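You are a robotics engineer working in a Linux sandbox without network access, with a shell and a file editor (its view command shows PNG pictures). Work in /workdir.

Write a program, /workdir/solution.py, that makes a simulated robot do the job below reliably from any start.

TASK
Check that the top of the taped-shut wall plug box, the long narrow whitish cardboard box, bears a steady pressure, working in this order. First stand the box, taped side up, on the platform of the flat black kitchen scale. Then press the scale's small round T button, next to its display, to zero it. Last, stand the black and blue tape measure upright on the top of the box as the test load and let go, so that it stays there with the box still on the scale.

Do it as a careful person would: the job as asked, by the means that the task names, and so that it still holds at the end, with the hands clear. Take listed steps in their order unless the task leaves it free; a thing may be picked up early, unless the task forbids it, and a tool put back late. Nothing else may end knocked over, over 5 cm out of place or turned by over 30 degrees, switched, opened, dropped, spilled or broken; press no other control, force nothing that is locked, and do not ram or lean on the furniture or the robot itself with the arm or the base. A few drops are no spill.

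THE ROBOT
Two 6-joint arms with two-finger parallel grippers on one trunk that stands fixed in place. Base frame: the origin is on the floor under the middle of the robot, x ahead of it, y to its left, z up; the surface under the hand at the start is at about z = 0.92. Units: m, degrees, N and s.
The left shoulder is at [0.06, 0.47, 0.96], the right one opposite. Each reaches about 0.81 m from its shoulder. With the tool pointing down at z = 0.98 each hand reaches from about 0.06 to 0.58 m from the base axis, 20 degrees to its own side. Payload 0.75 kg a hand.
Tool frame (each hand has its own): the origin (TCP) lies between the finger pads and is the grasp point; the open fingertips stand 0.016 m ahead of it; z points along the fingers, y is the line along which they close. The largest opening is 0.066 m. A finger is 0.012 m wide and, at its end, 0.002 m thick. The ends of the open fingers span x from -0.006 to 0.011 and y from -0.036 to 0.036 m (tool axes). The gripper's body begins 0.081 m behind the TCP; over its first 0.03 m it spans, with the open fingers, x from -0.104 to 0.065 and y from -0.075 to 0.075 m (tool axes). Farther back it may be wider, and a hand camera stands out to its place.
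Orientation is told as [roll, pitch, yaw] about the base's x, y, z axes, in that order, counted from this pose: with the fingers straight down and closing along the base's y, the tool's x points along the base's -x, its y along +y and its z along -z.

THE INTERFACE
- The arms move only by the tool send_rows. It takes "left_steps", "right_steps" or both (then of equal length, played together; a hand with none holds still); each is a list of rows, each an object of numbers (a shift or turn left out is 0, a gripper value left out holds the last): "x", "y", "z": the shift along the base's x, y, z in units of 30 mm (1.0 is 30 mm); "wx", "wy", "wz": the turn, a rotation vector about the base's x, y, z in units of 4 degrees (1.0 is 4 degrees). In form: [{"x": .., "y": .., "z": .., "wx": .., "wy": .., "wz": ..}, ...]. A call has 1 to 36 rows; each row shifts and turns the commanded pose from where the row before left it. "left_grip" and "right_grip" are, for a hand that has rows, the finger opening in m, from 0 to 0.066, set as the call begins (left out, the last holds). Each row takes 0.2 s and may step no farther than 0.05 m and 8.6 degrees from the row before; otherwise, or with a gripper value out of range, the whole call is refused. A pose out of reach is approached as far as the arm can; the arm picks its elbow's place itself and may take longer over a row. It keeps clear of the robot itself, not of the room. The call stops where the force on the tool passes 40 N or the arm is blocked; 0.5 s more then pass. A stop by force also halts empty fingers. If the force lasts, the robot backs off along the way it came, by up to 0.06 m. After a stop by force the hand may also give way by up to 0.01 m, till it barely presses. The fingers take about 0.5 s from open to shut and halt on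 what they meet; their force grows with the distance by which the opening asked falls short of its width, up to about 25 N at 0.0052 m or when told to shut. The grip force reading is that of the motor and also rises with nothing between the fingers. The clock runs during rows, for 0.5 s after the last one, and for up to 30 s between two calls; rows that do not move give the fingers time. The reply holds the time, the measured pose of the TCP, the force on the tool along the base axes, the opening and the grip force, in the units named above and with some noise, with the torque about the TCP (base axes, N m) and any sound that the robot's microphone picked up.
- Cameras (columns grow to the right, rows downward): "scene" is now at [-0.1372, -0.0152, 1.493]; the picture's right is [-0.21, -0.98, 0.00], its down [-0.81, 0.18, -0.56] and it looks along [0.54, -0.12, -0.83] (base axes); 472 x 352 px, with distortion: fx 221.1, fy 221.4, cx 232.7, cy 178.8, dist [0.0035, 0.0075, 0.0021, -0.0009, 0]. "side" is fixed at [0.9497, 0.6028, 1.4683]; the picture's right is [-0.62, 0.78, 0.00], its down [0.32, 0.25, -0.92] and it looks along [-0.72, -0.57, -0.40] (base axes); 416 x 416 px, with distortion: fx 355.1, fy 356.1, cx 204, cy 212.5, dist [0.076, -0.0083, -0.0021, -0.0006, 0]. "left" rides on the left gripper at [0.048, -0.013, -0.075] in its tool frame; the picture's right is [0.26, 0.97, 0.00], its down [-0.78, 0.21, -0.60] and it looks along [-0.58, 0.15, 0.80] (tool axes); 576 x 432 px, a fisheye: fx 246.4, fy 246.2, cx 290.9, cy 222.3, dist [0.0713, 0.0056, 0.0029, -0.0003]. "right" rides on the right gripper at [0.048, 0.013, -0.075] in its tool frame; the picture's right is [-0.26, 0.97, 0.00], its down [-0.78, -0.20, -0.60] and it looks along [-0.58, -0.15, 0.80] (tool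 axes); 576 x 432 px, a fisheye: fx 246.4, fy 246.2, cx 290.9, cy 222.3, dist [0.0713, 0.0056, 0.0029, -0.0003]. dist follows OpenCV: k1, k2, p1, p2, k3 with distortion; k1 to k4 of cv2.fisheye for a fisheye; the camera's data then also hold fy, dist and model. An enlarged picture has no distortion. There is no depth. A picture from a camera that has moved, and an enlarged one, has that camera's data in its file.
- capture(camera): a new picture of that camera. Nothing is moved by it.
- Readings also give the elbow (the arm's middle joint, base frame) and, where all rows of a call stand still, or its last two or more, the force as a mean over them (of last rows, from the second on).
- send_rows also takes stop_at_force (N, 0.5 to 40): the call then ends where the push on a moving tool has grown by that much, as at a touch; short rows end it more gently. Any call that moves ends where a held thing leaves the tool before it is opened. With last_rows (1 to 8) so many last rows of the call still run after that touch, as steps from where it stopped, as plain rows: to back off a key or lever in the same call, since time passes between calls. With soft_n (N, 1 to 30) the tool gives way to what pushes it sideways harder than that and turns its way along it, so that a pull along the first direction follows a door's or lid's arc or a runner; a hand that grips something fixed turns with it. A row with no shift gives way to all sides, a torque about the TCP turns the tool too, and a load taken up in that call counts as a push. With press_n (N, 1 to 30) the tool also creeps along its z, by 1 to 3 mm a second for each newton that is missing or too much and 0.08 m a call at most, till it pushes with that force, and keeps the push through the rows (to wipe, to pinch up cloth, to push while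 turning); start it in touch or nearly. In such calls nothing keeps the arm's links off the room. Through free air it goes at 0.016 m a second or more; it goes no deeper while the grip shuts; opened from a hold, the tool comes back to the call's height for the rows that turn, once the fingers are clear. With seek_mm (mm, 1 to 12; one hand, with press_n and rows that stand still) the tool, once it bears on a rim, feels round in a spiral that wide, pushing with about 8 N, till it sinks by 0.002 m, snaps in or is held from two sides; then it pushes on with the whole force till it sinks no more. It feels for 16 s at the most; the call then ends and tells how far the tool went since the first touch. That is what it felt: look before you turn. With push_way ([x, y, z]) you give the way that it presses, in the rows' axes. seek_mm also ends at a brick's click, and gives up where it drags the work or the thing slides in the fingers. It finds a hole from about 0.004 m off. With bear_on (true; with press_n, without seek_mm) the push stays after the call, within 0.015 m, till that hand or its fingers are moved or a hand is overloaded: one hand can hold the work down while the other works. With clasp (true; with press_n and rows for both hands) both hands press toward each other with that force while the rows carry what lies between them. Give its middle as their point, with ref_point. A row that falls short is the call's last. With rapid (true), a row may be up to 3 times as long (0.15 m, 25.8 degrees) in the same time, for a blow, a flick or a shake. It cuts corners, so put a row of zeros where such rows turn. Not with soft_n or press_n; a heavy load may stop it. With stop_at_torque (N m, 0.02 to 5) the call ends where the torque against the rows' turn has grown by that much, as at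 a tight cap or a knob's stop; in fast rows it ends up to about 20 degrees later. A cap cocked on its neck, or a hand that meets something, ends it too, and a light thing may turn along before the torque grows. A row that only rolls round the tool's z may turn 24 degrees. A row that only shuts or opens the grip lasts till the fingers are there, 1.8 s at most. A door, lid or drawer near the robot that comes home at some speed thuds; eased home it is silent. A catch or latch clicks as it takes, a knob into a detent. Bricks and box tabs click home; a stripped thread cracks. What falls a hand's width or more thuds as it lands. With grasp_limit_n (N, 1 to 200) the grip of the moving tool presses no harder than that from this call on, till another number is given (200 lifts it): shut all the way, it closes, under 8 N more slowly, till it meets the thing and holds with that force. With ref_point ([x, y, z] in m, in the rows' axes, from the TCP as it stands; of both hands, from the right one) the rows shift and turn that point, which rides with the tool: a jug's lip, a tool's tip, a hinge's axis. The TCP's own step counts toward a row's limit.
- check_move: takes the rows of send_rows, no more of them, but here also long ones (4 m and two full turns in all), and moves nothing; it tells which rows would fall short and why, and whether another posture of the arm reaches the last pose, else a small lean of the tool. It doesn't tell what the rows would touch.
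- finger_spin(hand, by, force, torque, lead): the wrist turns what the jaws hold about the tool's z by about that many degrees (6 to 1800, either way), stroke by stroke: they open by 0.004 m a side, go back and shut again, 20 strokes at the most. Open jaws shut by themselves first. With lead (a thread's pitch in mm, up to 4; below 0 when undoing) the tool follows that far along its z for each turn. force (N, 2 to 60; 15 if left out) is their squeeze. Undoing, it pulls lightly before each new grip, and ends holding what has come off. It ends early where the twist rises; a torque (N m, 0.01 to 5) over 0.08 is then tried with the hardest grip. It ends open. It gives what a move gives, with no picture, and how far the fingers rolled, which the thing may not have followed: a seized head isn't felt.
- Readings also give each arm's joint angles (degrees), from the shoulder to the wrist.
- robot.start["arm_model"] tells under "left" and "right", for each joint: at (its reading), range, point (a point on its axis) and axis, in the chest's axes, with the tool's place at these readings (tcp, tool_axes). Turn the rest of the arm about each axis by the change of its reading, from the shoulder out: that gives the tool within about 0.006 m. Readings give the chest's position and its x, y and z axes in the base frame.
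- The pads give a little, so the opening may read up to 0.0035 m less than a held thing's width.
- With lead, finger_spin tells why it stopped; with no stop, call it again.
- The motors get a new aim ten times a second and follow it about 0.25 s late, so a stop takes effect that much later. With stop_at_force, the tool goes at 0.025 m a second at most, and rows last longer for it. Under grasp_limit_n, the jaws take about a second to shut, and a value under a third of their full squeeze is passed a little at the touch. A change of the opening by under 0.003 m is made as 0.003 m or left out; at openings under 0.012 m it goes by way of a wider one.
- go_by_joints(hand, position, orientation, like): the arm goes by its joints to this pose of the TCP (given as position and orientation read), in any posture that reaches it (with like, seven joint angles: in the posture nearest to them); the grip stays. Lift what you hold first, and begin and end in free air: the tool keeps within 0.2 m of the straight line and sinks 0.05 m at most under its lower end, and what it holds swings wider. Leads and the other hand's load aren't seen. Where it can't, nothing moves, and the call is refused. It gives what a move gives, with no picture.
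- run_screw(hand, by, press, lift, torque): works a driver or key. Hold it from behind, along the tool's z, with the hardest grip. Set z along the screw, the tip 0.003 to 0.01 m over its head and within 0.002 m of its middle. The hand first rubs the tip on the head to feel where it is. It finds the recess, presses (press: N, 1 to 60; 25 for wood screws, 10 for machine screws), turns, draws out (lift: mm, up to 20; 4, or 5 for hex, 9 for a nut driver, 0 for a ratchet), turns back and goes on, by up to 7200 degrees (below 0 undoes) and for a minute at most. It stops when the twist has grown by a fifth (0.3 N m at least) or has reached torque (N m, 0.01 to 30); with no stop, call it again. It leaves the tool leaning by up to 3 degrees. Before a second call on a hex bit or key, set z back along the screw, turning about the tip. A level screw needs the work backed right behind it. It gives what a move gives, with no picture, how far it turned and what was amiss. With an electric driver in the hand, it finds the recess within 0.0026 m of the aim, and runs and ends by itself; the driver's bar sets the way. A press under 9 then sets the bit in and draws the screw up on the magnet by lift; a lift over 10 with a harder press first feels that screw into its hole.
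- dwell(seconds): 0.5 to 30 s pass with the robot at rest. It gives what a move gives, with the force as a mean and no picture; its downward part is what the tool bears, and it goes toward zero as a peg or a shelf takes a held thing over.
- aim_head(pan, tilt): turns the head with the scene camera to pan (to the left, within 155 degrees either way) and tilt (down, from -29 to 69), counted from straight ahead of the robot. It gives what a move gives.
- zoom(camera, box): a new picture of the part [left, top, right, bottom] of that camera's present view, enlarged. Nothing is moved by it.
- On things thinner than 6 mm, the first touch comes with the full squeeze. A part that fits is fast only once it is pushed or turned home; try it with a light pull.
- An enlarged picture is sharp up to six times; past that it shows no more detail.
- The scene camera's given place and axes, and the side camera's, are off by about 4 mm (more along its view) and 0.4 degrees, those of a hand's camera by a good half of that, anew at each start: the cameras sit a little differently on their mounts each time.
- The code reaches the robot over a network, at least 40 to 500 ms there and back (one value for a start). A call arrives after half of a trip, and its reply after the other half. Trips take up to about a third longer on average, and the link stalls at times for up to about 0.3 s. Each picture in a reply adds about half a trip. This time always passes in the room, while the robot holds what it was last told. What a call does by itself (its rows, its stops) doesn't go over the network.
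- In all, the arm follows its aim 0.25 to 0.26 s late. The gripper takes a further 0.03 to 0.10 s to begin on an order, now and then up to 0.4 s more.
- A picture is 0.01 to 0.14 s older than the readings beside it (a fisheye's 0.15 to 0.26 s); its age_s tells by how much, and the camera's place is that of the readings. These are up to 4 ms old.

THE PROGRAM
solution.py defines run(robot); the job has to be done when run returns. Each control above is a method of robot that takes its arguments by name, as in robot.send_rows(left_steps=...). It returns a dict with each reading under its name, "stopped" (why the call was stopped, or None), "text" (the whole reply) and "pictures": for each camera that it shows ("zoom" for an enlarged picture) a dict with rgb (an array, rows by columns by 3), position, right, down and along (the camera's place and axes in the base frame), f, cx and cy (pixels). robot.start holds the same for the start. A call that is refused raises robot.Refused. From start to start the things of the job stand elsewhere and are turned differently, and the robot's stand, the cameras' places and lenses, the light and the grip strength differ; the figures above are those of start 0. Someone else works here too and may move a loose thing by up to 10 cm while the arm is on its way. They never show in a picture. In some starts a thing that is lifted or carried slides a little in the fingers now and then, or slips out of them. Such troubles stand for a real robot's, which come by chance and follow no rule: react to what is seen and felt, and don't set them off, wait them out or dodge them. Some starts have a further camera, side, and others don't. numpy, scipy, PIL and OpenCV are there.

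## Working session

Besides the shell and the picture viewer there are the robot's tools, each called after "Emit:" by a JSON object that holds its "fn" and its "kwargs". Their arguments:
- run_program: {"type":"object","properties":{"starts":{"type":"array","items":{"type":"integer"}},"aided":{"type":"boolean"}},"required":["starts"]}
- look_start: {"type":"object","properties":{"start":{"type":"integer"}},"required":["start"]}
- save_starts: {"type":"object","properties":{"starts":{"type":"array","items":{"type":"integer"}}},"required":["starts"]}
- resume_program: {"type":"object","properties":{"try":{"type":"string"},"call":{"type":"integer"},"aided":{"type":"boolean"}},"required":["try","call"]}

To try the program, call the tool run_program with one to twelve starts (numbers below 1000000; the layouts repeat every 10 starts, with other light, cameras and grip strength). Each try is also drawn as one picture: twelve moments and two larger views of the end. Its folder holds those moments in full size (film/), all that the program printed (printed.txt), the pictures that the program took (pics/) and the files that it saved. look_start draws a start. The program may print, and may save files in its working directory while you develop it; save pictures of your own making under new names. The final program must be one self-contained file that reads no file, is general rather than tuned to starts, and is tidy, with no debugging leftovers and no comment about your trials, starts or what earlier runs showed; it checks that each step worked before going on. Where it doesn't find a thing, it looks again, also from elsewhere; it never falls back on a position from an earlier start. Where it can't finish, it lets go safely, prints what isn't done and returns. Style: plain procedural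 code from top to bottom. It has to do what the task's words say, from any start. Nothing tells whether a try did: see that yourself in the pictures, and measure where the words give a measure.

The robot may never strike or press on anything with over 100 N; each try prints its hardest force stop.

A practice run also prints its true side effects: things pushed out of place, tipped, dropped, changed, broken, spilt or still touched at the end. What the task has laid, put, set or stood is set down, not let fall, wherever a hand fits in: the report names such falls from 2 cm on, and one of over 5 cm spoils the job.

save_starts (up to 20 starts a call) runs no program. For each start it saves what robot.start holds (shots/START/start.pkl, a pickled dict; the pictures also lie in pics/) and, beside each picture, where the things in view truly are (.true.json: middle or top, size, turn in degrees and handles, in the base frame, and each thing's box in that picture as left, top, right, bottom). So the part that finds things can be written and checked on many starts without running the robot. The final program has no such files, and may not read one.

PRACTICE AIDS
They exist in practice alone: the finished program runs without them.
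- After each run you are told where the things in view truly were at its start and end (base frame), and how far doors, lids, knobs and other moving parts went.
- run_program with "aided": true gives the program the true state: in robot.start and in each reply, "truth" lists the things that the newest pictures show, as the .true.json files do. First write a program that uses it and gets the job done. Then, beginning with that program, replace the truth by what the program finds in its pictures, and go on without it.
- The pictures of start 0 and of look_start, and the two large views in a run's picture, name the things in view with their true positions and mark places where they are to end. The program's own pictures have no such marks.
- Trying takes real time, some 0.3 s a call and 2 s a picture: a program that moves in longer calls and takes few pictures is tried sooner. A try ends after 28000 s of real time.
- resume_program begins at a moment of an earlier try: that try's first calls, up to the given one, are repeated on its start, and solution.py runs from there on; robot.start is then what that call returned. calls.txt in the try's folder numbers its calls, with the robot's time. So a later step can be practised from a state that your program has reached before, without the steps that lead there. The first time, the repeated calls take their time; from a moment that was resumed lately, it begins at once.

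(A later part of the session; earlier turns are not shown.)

```bash
cd /workdir && cat src/job.py; cat lg.sh; cat tr.py
```

```text
WIDTH = {"box": (0.054, 0.063), "tape": (0.029, 0.044)}
LOOKS = {"box": ((0.055, 0.11), (0.03, 0.075), (0.012, 0.050)), "tape": ((0.05, 0.09), (0.03, 0.05), (0.02, 0.035))}
SQUEEZE = {"box": 16, "tape": 24}
FINGERTIP = np.array([0.0083, 0.0, 0.0175])
WIDE, NARROW = spread_of(0.014, 0.012, 3, 3), spread_of(0.003, 0.003, 1, 1)


def holding(hand, kind):
    return WIDTH[kind][0] < state["reply"][hand + "_grip_width"] < WIDTH[kind][1]


def withdraw(robot, hand):
    """Open the fingers, draw them clear and take the arm out of the view."""
    grip(robot, hand, 0.066)
    p, R = state[hand]
    play(robot, hand, line(state[hand], (p + 0.08 * UP - 0.04 * np.cross(R[:, 1], UP), R), 0.012))
    park(robot, hand)


def take(robot, hand, kind, pose, hold):
    """Home in on the thing with the hand's camera and grip it; gives the hold as it came out, or None."""
    play(robot, hand, swing(hand, state[hand], standoff(pose, hold, 0.04, 0.15)))
    looks = LOOKS[kind]
    for count, (back, up) in enumerate(looks + looks[-1:] * 5):
        nudge(robot, hand, standoff(pose, hold, back, up))
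        pose = seen_from_hand(robot, hand, kind, pose, NARROW if count else WIDE)
        if pose is None:
            return None
        aside = (standoff(pose, hold, back, up)[0] - read_pose(hand)[0]) @ pose[1][:, 1]
        dev("off", (standoff(pose, hold, back, up)[0] - read_pose(hand)[0]) @ pose[1] * 1e3)  #DEV
        if count >= len(looks) - 1 and abs(aside) < (0.0012 if kind == "box" else 0.003):
            break
    for share in (0.75, 0.5, 0.25, 0, 0):
        goal = standoff(pose, hold, share * back, share * up)
        nudge(robot, hand, goal)
        dev("in", (goal[0] - read_pose(hand)[0]) @ pose[1] * 1e3, state["reply"][hand + "_ft_force"], true(kind))  #DEV
        if read_pose(hand)[0][2] - goal[0][2] > 0.009:
            return None
    hold = chained(inverse(pose), read_pose(hand))
    grip(robot, hand, 0.0, 7, grasp_limit_n=SQUEEZE[kind])
    dev("grip", state["reply"][hand + "_grip_width"], state["reply"][hand + "_grasp_force"], hold, true(kind))  #DEV
    hand_view(robot, hand)  #DEV
    return (hold[0] * [1, 0, 1], hold[1]) if holding(hand, kind) else None


def carry(robot, hand, kind, goal, step=0.02):
    """Bring the tool to the goal; false if the thing has left the fingers."""
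    for _ in range(3):
        if settle(robot, hand, goal, 0.004, 2, step) or not holding(hand, kind):
            break
    dev("carried", read_pose(hand), state["reply"][hand + "_grip_width"], true(kind))  #DEV
    return holding(hand, kind)


def set_down(robot, hand, scale):
    """Lower in small steps till the scale shows a load or the hand sinks no more."""
    watch = scale is not None and read_display(robot, scale) == "zero"
    heights = [read_pose(hand)[0][2]]
    for _ in range(16):
        if not play(robot, hand, line(state[hand], raised(state[hand], -0.004))):
            return
        heights.append(read_pose(hand)[0][2])
        dev("down", heights[-1], true("box"), true("tape"))  #DEV
        if watch and read_display(robot, scale) == "load":
            play(robot, hand, line(state[hand], raised(state[hand], -0.008), 0.004))
            return
        if len(heights) > 4 and heights[-5] - heights[-1] < 0.006:
            return


def move(robot, kind, start, plan, scale, box):
    """Take the box or the tape measure along the planned route and stand it down."""
    hand, hold, route, goal = plan
    dev("plan", kind, hand, hold, goal)  #DEV
    hold = take(robot, hand, kind, start, hold)
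    if hold:
        error = chained(read_pose(hand), inverse(hold))[0] - start[0]
        on_bench = goal[0][2] < BENCH + HALF[kind][2] + 0.005
        tool = chained((goal[0] + error, goal[1]), hold)
        entry = route[1][0] - goal[0]
        if carry(robot, hand, kind, raised(read_pose(hand), route[0][0][2] - start[0][2]), 0.01):
            for count, offset in enumerate((entry, HOVER * UP, 0.015 * UP)):
                if not carry(robot, hand, kind, (tool[0] + offset, tool[1])):
                    break
                if kind == "box" and count < 2:
                    guess = chained(read_pose(hand), inverse(hold))
                    guess = guess[0] - error, guess[1]
                    pose, share = fit_box(close_up(robot, guess[0], 0.17), guess, spread_of(0.015, 0.015, 4, 4))
                    dev("held", pose, share, "guess", guess, true(kind))  #DEV
                    if share > 0.65:
                        tool = chained(chained(goal, inverse(pose)), read_pose(hand))
                if kind == "tape" and not on_bench and count < 2:
                    held = chained(read_pose(hand), inverse(hold))
                    guess = box if count else (box[0] + error, box[1])
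                    seen = seen_from_hand(robot, hand, "box", guess, NARROW if count else WIDE, placed(held, 1.15 * CORNERS * HALF[kind]))
                    if seen:
                        tool = chained(chained(seen, chained(inverse(box), goal)), hold)
                        goal, box = chained(seen, chained(inverse(box), goal)), seen
            else:
                set_down(robot, hand, None if on_bench else scale)
    withdraw(robot, hand)
    dev("left", true(kind))  #DEV


def press_button(robot, scale):
    """Press the T button with the shut fingertips till the display shows zero."""
    hand = "right"
    azimuth = np.clip(bearing(hand, placed(scale, BUTTON[None])[0]) - yaw_of(scale), 20, 50)
    holds = [(BUTTON - 0.002 * heading(azimuth) - R @ FINGERTIP, R) for R in (tool_axes(azimuth, t) for t in range(15, 46, 5))]
    hold = min(holds, key=lambda hold: max(strain(hand, standoff(scale, hold, 0, 0.02)), 0.7))
    dev("button hold", hold)  #DEV
    play(robot, hand, swing(hand, state[hand], standoff(scale, hold, 0.05, 0.14)))
    for count, (back, up) in enumerate(((0.04, 0.09), (0.02, 0.05), (0, 0.02), (0, 0.012), (0, 0.006))):
        nudge(robot, hand, standoff(scale, hold, back, up))
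        scale = seen_from_hand(robot, hand, "scale", scale, NARROW if count else WIDE)
        if scale is None:
            break
        dev("off", (standoff(scale, hold, back, up)[0] - read_pose(hand)[0]) * 1e3)  #DEV
        if count == 1:
            grip(robot, hand, 0.0)
    else:
        nudge(robot, hand, standoff(scale, hold, 0, 0.002))
        for _ in range(10):
            if not play(robot, hand, line(state[hand], raised(state[hand], -0.004))):
                break
            pic = hand_view(robot, hand)
            panel, share = fit_panel(pic, scale, NARROW)
            dev("press", (read_pose(hand)[0] - chained(panel, hold)[0]) * 1e3, share, display_text(pic, panel), true("scale"), state["reply"][hand + "_ft_force"])  #DEV
            if share > 0.6 and display_text(pic, panel) == "zero":
                break
        play(robot, hand, line(state[hand], raised(state[hand], 0.06), 0.015))
    withdraw(robot, hand)


def stands_on(thing, support, reach):
    return np.abs((thing[0] - support[0]) @ support[1])[:2].max() < reach


def work(robot):
    """Look afresh each round and do the first step that is still open; gives what isn't done."""
    scale = box = tape = None
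    zeroed, open_step = False, "the scale wasn't found"
    for _ in range(12):
        if scale is None or read_display(robot, scale) is None:
            scale = find(robot, scale_guesses, check_scale) or scale
        if scale is None:
            return "the scale wasn't found"
        scale = level(scale, BENCH + SCALE_HEIGHT)
        box = find(robot, box_guesses, check_box, box)
        tape = find(robot, tape_guesses, check_tape, tape)
        shown = read_display(robot, scale)
        dev("ROUND", shown, true("box"), true("tape"))  #DEV
        if box is None or tape is None:
            return "the box or the tape measure wasn't found"
        pan = chained(scale, (PAN, ORIGIN[1]))
        box = level(box, BENCH + BOX[2] / 2 + SCALE_HEIGHT * stands_on(box, pan, 0.07))
        tape = level(tape, HALF["tape"][2] + (box[0][2] + BOX[2] / 2 if tape[0][2] > box[0][2] + 0.04 else BENCH))
        if not stands_on(box, pan, 0.03):
            zeroed, open_step = False, "the box isn't on the scale"
            plan = plan_move("box", box, landings_on_scale(scale), [("tape", tape)])
            if plan is None:
                break
            move(robot, "box", box, plan, scale, None)
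            box = plan[3]
        elif not zeroed and shown != "zero":
            open_step = "the scale isn't zeroed"
            press_button(robot, scale)
        elif not stands_on(tape, box, 0.03):
            zeroed, open_step = True, "the tape measure isn't on the box"
            plan = plan_move("tape", tape, landings_on_box(box), [("box", box)])
            if plan is None:
                break
            move(robot, "tape", tape, plan, scale, box)
            tape = plan[3]
        else:
            return None
    return open_step


def run(robot):
    state.clear()
    state["reply"] = robot.start
    for hand in SIDE:
        state[hand] = read_pose(hand)
        park(robot, hand)
    problem = work(robot)
    print("Not done: " + problem if problem else "Done: the tape measure stands on the box on the zeroed scale.")
#!/bin/bash
# lg.sh run-glob [grep -v pattern]
for d in runs/$1; do echo == $d; grep -v "${2:-fingers}" $d/log.txt | sed 's/TRUE /T/g; s/, / /g; s/ yaw / y/g; s/ tilt / t/g; s/\b0\.\([0-9]\)/.\1/g' ; done
import pickle,sys
L=pickle.load(open(f'/workdir/runs/{sys.argv[1]}/calls.pkl','rb')); a,b=int(sys.argv[2]),int(sys.argv[3]); h=sys.argv[4] if len(sys.argv)>4 else 'left'; nm=sys.argv[5] if len(sys.argv)>5 else 'wall plug box'
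for l in L[a-1:b]:
    r=l[3]; t=[t for t in r.get('truth') or [] if t['name']==nm]
    if 'time' in r: print(l[0],l[1][:5],r['time'],r[h+'_position'],r[h+'_orientation'],r[h+'_grip_width'],r[h+'_grasp_force'],r[h+'_wrist_torque'],t and (t[0]['centre'],t[0]['yaw'],t[0]['tilt']),r['stopped'] or '',[x for x in r['text'].splitlines() if 'sound' in x or 'hear' in x])
```

```bash
cd /workdir && ls runs/010_start1 && ./lg.sh '010_*' | cut -c1-230 | head -90
```

```text
calls.pkl
calls.txt
film
film.png
kept.pkl
log.txt
pics
printed.txt
solution.py
== runs/010_start1
[5 10.3] scale <[.5292 -.0073 .9407] [-.5 .3 -.2]> 1
[7 10.3] box <[.3781 .3141 .9658] [-.5 .4 164.4]> 1
[9 10.3] tape <[.4117 -.2635 .9657] [.3 .1 105.2]> .9677
[10 10.3] ROUND zero T[.379 .318 .965] y-15.0 t0 z [.92 1.01] T[.419 -.259 .953] y104.0 t1 z [.92 .987]
[10 10.3] plan box left <[.032 -.0 .023] [180.0 45.0 -.0]> <[.5407 .004 .983] [.0 .0 119.8]>
[14 21.4] hand sees box <[.3777 .3139 .9686] [-.5 .9 162.6]> 1 T[.379 .318 .965] y-15.0 t0 z [.92 1.01]
[14 21.4] off [-.9 -2.5 2.7]
[17 26.0] hand sees box <[.3782 .3147 .9686] [-.6 1.1 162.7]> .8571 T[.379 .318 .965] y-15.0 t0 z [.92 1.01]
[17 26.0] off [-2.5 -.2 -4.7]
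[20 31.1] hand sees box <[.3776 .315 .9681] [-.6 1.1 162.7]> .859 T[.379 .318 .965] y-15.0 t0 z [.92 1.01]
[20 31.1] off [.2 -1.2 -.5]
[21 35.3] in [-.0 .6 -.6] [-1.6 -.8 6.8] T[.379 .318 .965] y-15.0 t0 z [.92 1.01]
[22 36.3] in [.6 .4 .6] [-.8 -1.8 7.5] T[.379 .318 .965] y-15.0 t0 z [.92 1.01]
[23 37.4] in [.0 -.3 -.0] [-.9 -.9 8.0] T[.379 .318 .965] y-15.0 t0 z [.92 1.01]
[24 38.4] in [.3 1.6 .5] [.2 .8 8.2] T[.379 .318 .965] y-15.0 t0 z [.92 1.01]
[25 39.3] in [-.2 -.1 1.3] [2.2 -.8 7.0] T[.379 .318 .965] y-15.0 t0 z [.92 1.01]
[26 41.7] grip .0585 14.6 <[.0322 .0001 .0217] [179.5 44.9 -.5]> T[.38 .318 .965] y-15.0 t0 z [.92 1.01]
[30 46.4] carried <[.3467 .3232 1.0289] [179.0 45.6 161.8]> .0585 T[.375 .318 .996] y-16.0 t19 z [.921 1.071]
[32 51.2] carried <[.4167 .1695 1.0392] [-179.7 45.4 119.9]> .0585 T[.428 .15 1.005] y-60.0 t26 z [.92 1.091]
[33 51.2] held <[.4297 .1461 1.0057] [2.9 -24.8 118.3]> .8917 guess <[.4333 .1411 1.0154] [.6 .5 119.8]> T[.428 .15 1.005] y-60.0 t26 z [.92 1.091]
[34 54.5] STOP stopped in row 9 (left hand): the force on the tool passed its limit at 40 N (the readings are from after the stop); the commanded pose is now the measured one
[36 57.4] carried <[.5221 .0371 1.0317] [173.9 70.1 115.6]> .0581 T[.535 .018 1.008] y-59.0 t19 z [.933 1.083]
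[37 57.4] held <[.5248 .0176 1.0291] [-2.4 25.6 113.9]> .1333 guess <[.5428 .0041 1.0234] [-1.9 25.3 120.5]> T[.535 .018 1.008] y-59.0 t19 z [.934 1.083]
[39 60.6] carried <[.5212 .0366 1.0175] [173.7 70.5 115.2]> .0581 T[.534 .018 .995] y-59.0 t18 z [.921 1.069]
[41 62.2] down 1.016 T[.534 .018 .994] y-59.0 t18 z [.92 1.067] T[.419 -.259 .953] y104.0 t1 z [.92 .987]
[42 63.1] down 1.015 T[.534 .018 .993] y-59.0 t17 z [.92 1.065] T[.419 -.259 .953] y104.0 t1 z [.92 .987]
[43 63.9] down 1.014 T[.534 .018 .992] y-59.0 t17 z [.92 1.064] T[.419 -.259 .953] y104.0 t1 z [.92 .987]
[44 64.8] down 1.013 T[.534 .018 .991] y-59.0 t16 z [.92 1.063] T[.419 -.259 .953] y104.0 t1 z [.92 .987]
[47 78.2] left T[.528 .021 .965] y-56.0 t0 z [.92 1.01]
[50 78.2] scale <[.5975 -.1696 .9422] [-.9 .3 6.1]> .6923
[52 78.2] box <[.5276 .0145 .9674] [-.7 .5 124.0]> 1
[54 78.2] tape <[.4215 -.2688 .9555] [.7 .2 104.1]> .9678
[55 78.2] ROUND zero T[.528 .021 .965] y-56.0 t0 z [.92 1.01] T[.419 -.259 .953] y104.0 t1 z [.92 .987]
[55 78.2] plan box left <[.032 -.0 .023] [180.0 40.0 -.0]> <[.31 .0 .965] [.0 .0 -180.0]>
[59 92.1] hand sees box <[.5276 .0176 .9689] [-1.1 1.2 122.5]> 1 T[.528 .021 .965] y-56.0 t0 z [.92 1.01]
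[59 92.1] off [9.9 -5.0 19.5]
[62 95.7] hand sees box <[.5277 .0179 .9685] [-.9 1.1 122.5]> 1 T[.528 .021 .965] y-56.0 t0 z [.92 1.01]
[62 95.7] off [-3.8 -.9 -14.1]
[65 99.6] hand sees box <[.5273 .0184 .9685] [-.8 1.1 122.6]> .9873 T[.528 .021 .965] y-56.0 t0 z [.92 1.01]
[65 99.6] off [-3.2 1.4 -1.7]
[68 102.8] hand sees box <[.527 .0185 .9682] [-.7 1.1 122.6]> .9872 T[.528 .021 .965] y-56.0 t0 z [.92 1.01]
[68 102.8] off [1.7 -.3 -.6]
[69 105.0] in [1.7 -1.7 -5.5] [2.9 -2.8 6.6] T[.528 .021 .965] y-56.0 t0 z [.92 1.01]
[70 106.0] in [-.1 .0 -.1] [2.6 -3.0 7.6] T[.528 .021 .965] y-56.0 t0 z [.92 1.01]
[71 107.1] in [-.7 .9 -.1] [3.0 -1.9 6.2] T[.528 .021 .965] y-56.0 t0 z [.92 1.01]
[72 108.1] in [-.1 1.3 .2] [2.8 -2.6 6.5] T[.528 .021 .965] y-56.0 t0 z [.92 1.01]
[73 109.0] in [-.1 -.1 1.5] [-1.1 2.0 3.7] T[.528 .021 .965] y-56.0 t0 z [.92 1.01]
[74 111.4] grip .0581 13.9 <[.0321 .0001 .0215] [180.0 39.9 .1]> T[.528 .02 .965] y-56.0 t0 z [.92 1.01]
[78 116.2] carried <[.5111 .0439 1.0208] [179.3 40.4 122.0]> .0581 T[.529 .02 .996] y-56.0 t1 z [.949 1.043]
[80 122.3] carried <[.2765 -.0002 1.0252] [179.4 40.1 179.8]> .0581 T[.31 .005 1.001] y2.0 t2 z [.953 1.048]
[81 122.3] held <[.3152 -.0019 .9919] [-.4 1.3 -178.2]> .6167 guess <[.3094 -.0026 1.0006] [-.4 .2 -179.9]> T[.31 .005 1.0] y2.0 t2 z [.952 1.047]
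[83 124.9] carried <[.2772 .0034 1.0136] [178.9 39.5 179.6]> .0581 T[.311 .008 .989] y2.0 t2 z [.94 1.038]
[84 124.9] held <[.3155 .0011 .9817] [-.8 1.5 -178.0]> .6333 guess <[.3099 .0012 .9887] [-.8 -.4 -179.8]> T[.311 .008 .989] y2.0 t2 z [.94 1.038]
[85 126.7] carried <[.2773 .0015 1.0059] [-179.6 39.6 -179.4]> .0581 T[.311 .006 .982] y2.0 t2 z [.934 1.03]
[86 127.5] down 1.004 T[.311 .007 .979] y2.0 t2 z [.931 1.027] T[.419 -.259 .953] y104.0 t1 z [.92 .987]
[87 128.4] down 1.001 T[.311 .007 .976] y2.0 t2 z [.928 1.024] T[.419 -.259 .953] y104.0 t1 z [.92 .987]
[88 129.2] down .9984 T[.311 .007 .974] y2.0 t2 z [.926 1.022] T[.419 -.259 .953] y104.0 t1 z [.92 .987]
[89 130.1] down .9951 T[.311 .007 .97] y2.0 t2 z [.922 1.018] T[.419 -.259 .953] y104.0 t1 z [.92 .987]
[90 130.9] down .993 T[.311 .007 .969] y2.0 t2 z [.921 1.017] T[.419 -.259 .953] y104.0 t1 z [.92 .987]
[91 131.7] down .9912 T[.312 .007 .967] y2.0 t1 z [.92 1.014] T[.419 -.259 .953] y104.0 t1 z [.92 .987]
[92 132.6] down .9888 T[.312 .007 .965] y2.0 t1 z [.92 1.011] T[.419 -.259 .953] y104.0 t1 z [.92 .987]
[93 133.4] down .9888 T[.312 .007 .966] y2.0 t1 z [.92 1.011] T[.419 -.259 .953] y104.0 t1 z [.92 .987]
[94 134.3] down .9885 T[.312 .007 .965] y2.0 t1 z [.92 1.011] T[.419 -.259 .953] y104.0 t1 z [.92 .987]
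[97 147.1] left T[.312 .007 .965] y2.0 t0 z [.92 1.01]
[100 147.1] box <[.3106 .0005 .9665] [.1 .7 -177.9]> 1
[102 147.1] tape <[.4184 -.2673 .9586] [.7 .2 104.2]> .968
[103 147.1] ROUND zero T[.312 .007 .965] y2.0 t0 z [.92 1.01] T[.419 -.259 .953] y104.0 t1 z [.92 .987]
[103 147.1] plan box right <[.032 -.0 .023] [180.0 55.0 -.0]> <[.6134 -.1806 .983] [.0 .0 -98.9]>
[107 160.7] hand sees box <[.3238 .0061 .975] [-.1 3.2 -178.7]> 1 T[.312 .007 .965] y2.0 t0 z [.92 1.01]
[107 160.7] off [-12.7 -6.1 6.1]
[110 165.3] hand sees box <[.3218 .0074 .974] [-.2 3.0 -178.4]> .9167 T[.312 .007 .965] y2.0 t0 z [.92 1.01]
[110 165.3] off [-.1 -.8 -2.1]
[113 170.5] hand sees box <[.3197 .0083 .974] [-1.0 2.8 -178.1]> .9867 T[.312 .007 .965] y2.0 t0 z [.92 1.01]
[113 170.5] off [1.6 -.3 .3]
[114 174.9] in [.3 .3 -1.0] [-1.7 2.4 5.4] T[.312 .007 .965] y2.0 t0 z [.92 1.01]
[115 176.0] in [-.9 -.4 -.2] [.5 2.2 6.8] T[.312 .007 .965] y2.0 t0 z [.92 1.01]
[116 177.0] in [-.2 -.2 -.2] [-1.5 3.2 5.7] T[.312 .007 .965] y2.0 t0 z [.92 1.01]
[117 178.1] in [.7 -.4 .7] [-1.0 2.6 5.5] T[.312 .007 .965] y2.0 t0 z [.92 1.01]
[118 178.9] in [.5 -.2 2.0] [-1.4 -6.5 3.4] T[.312 .007 .965] y2.0 t0 z [.92 1.01]
[119 181.3] grip .0581 14 <[.0315 .0002 .021] [-179.6 55.0 .5]> T[.312 .006 .965] y2.0 t0 z [.92 1.01]
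[123 188.0] carried <[.2879 .009 1.0883] [179.1 57.6 -178.8]> .0581 T[.312 .011 1.061] y3.0 t0 z [1.016 1.106]
[125 196.9] carried <[.5698 -.365 1.0727] [176.3 55.1 -101.8]> .0581 T[.577 -.342 1.062] y80.0 t3 z [1.012 1.112]
[126 196.9] held <[.5776 -.351 1.067] [-3.7 2.8 -99.6]> .75 guess <[.5646 -.3415 1.0428] [-2.3 .1 -98.9]> T[.577 -.342 1.062] y80.0 t3 z [1.012 1.112]
[128 202.3] carried <[.6053 -.1927 1.0183] [-176.7 51.9 -95.7]> .0581 T[.614 -.17 1.006] y81.0 t4 z [.958 1.053]
[129 202.3] held <[.6112 -.1776 1.0111] [9.0 -1.0 -99.7]> .8667 guess <[.6012 -.1706 .9866] [1.8 -3.1 -98.5]> T[.614 -.17 1.006] y81.0 t4 z [.958 1.053]
[130 204.9] carried <[.6092 -.1957 1.0053] [168.5 52.5 -106.8]> .0581 T[.614 -.172 .993] y82.0 t5 z [.944 1.042]
[132 206.3] down 1.005 T[.614 -.172 .994] y82.0 t5 z [.944 1.043] T[.419 -.259 .953] y104.0 t1 z [.92 .987]
[134 207.7] down 1.002 T[.614 -.172 .991] y82.0 t5 z [.941 1.04] T[.419 -.259 .953] y104.0 t1 z [.92 .987]
[136 209.1] down .9987 T[.615 -.172 .987] y82.0 t5 z [.938 1.036] T[.419 -.259 .953] y104.0 t1 z [.92 .987]
```

View /workdir/start0/pics/000_scene.png

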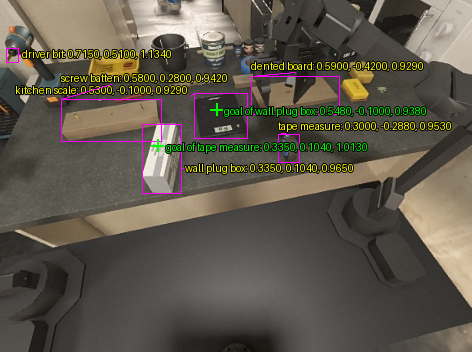

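```bash
cd /workdir && ls runs/010_start1/pics | grep png | tr '\n' ' ' | cut -c1-1500; sed -n '24,40p' runs/010_start1/calls.txt | cut -c1-160; cat mont.py
```

```text
000_left.png 000_right.png 000_scene.png 000_side.png 005_scene.png 006_zoom.png 007_scene.png 008_zoom.png 009_scene.png 010_zoom.png 011_zoom.png 016_left.png 020_left.png 024_left.png 034_left.png 040_zoom.png 045_zoom.png 048_zoom.png 059_zoom.png 060_scene.png 061_zoom.png 062_scene.png 063_zoom.png 064_scene.png 065_zoom.png 066_zoom.png 071_left.png 075_left.png 079_left.png 082_left.png 092_left.png 098_zoom.png 101_zoom.png 118_zoom.png 119_scene.png 120_zoom.png 121_scene.png 122_zoom.png 123_zoom.png 128_right.png 131_right.png 135_right.png 144_right.png 150_zoom.png 153_zoom.png 155_zoom.png 158_zoom.png 160_zoom.png 162_zoom.png 164_zoom.png 170_zoom.png 171_scene.png 172_zoom.png 173_scene.png 174_zoom.png 175_zoom.png 179_right.png 183_right.png 187_right.png 190_right.png 194_right.png 198_right.png 201_right.png 204_right.png 207_right.png 211_right.png 214_right.png 217_right.png 220_right.png 223_right.png 227_right.png 232_zoom.png 233_scene.png 234_zoom.png 235_scene.png 236_zoom.png 237_zoom.png 241_right.png 244_right.png 248_right.png 256_right.png 263_right.png 266_right.png 269_zoom.png 271_zoom.png 273_zoom.png 275_zoom.png 281_zoom.png 282_scene.png 283_zoom.png 284_scene.png 285_zoom.png 286_zoom.png 287_zoom.png 289_scene.png 290_zoom.png 291_zoom.png 293_scene.png 294_zoom.png 295_zoom.png 296_zoom.png 297_zoom.png 299_scene.png 300_zoom.png 301_zoom.png 302_zoom.png 303_zoom.png 
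24 38.4 s send_rows
25 39.3 s send_rows
26 41.7 s send_rows
27 42.9 s dwell
28 43.0 s capture
29 45.1 s send_rows
30 46.4 s send_rows
31 50.4 s send_rows
32 51.2 s send_rows
33 51.4 s zoom
34 54.5 s send_rows
35 56.6 s send_rows
36 57.4 s send_rows
37 57.5 s zoom
38 59.6 s send_rows
39 60.6 s send_rows
40 60.8 s zoom
import sys,cv2,numpy as np
def mont(files,out,cols=3,h=None,labels=None):
    ims=[cv2.imread(f) if isinstance(f,str) else f for f in files]
    H=h or max(i.shape[0] for i in ims)
    ims=[cv2.resize(i,(int(i.shape[1]*H/i.shape[0]),H),interpolation=cv2.INTER_CUBIC if H>i.shape[0] else cv2.INTER_AREA) for i in ims]
    W=max(i.shape[1] for i in ims)
    rows=(len(ims)+cols-1)//cols
    M=np.zeros((rows*H,cols*W,3),np.uint8)
    for k,i in enumerate(ims):
        i=i.copy()
        lab=labels[k] if labels else (files[k].split('/')[-1] if isinstance(files[k],str) else str(k))
        cv2.putText(i,str(lab),(4,16),0,0.5,(0,255,0),1)
        M[k//cols*H:k//cols*H+H,k%cols*W:k%cols*W+i.shape[1]]=i
    cv2.imwrite(out,M)
if __name__=='__main__':
    mont(sys.argv[4:],sys.argv[1],int(sys.argv[2]),int(sys.argv[3]) or None)
```

```bash
cd /workdir && P=runs/010_start1/pics; python3 mont.py v/m.png 3 380 $P/024_left.png $P/034_left.png $P/040_zoom.png $P/144_right.png $P/150_zoom.png $P/153_zoom.png
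```

```text
(no output)
```

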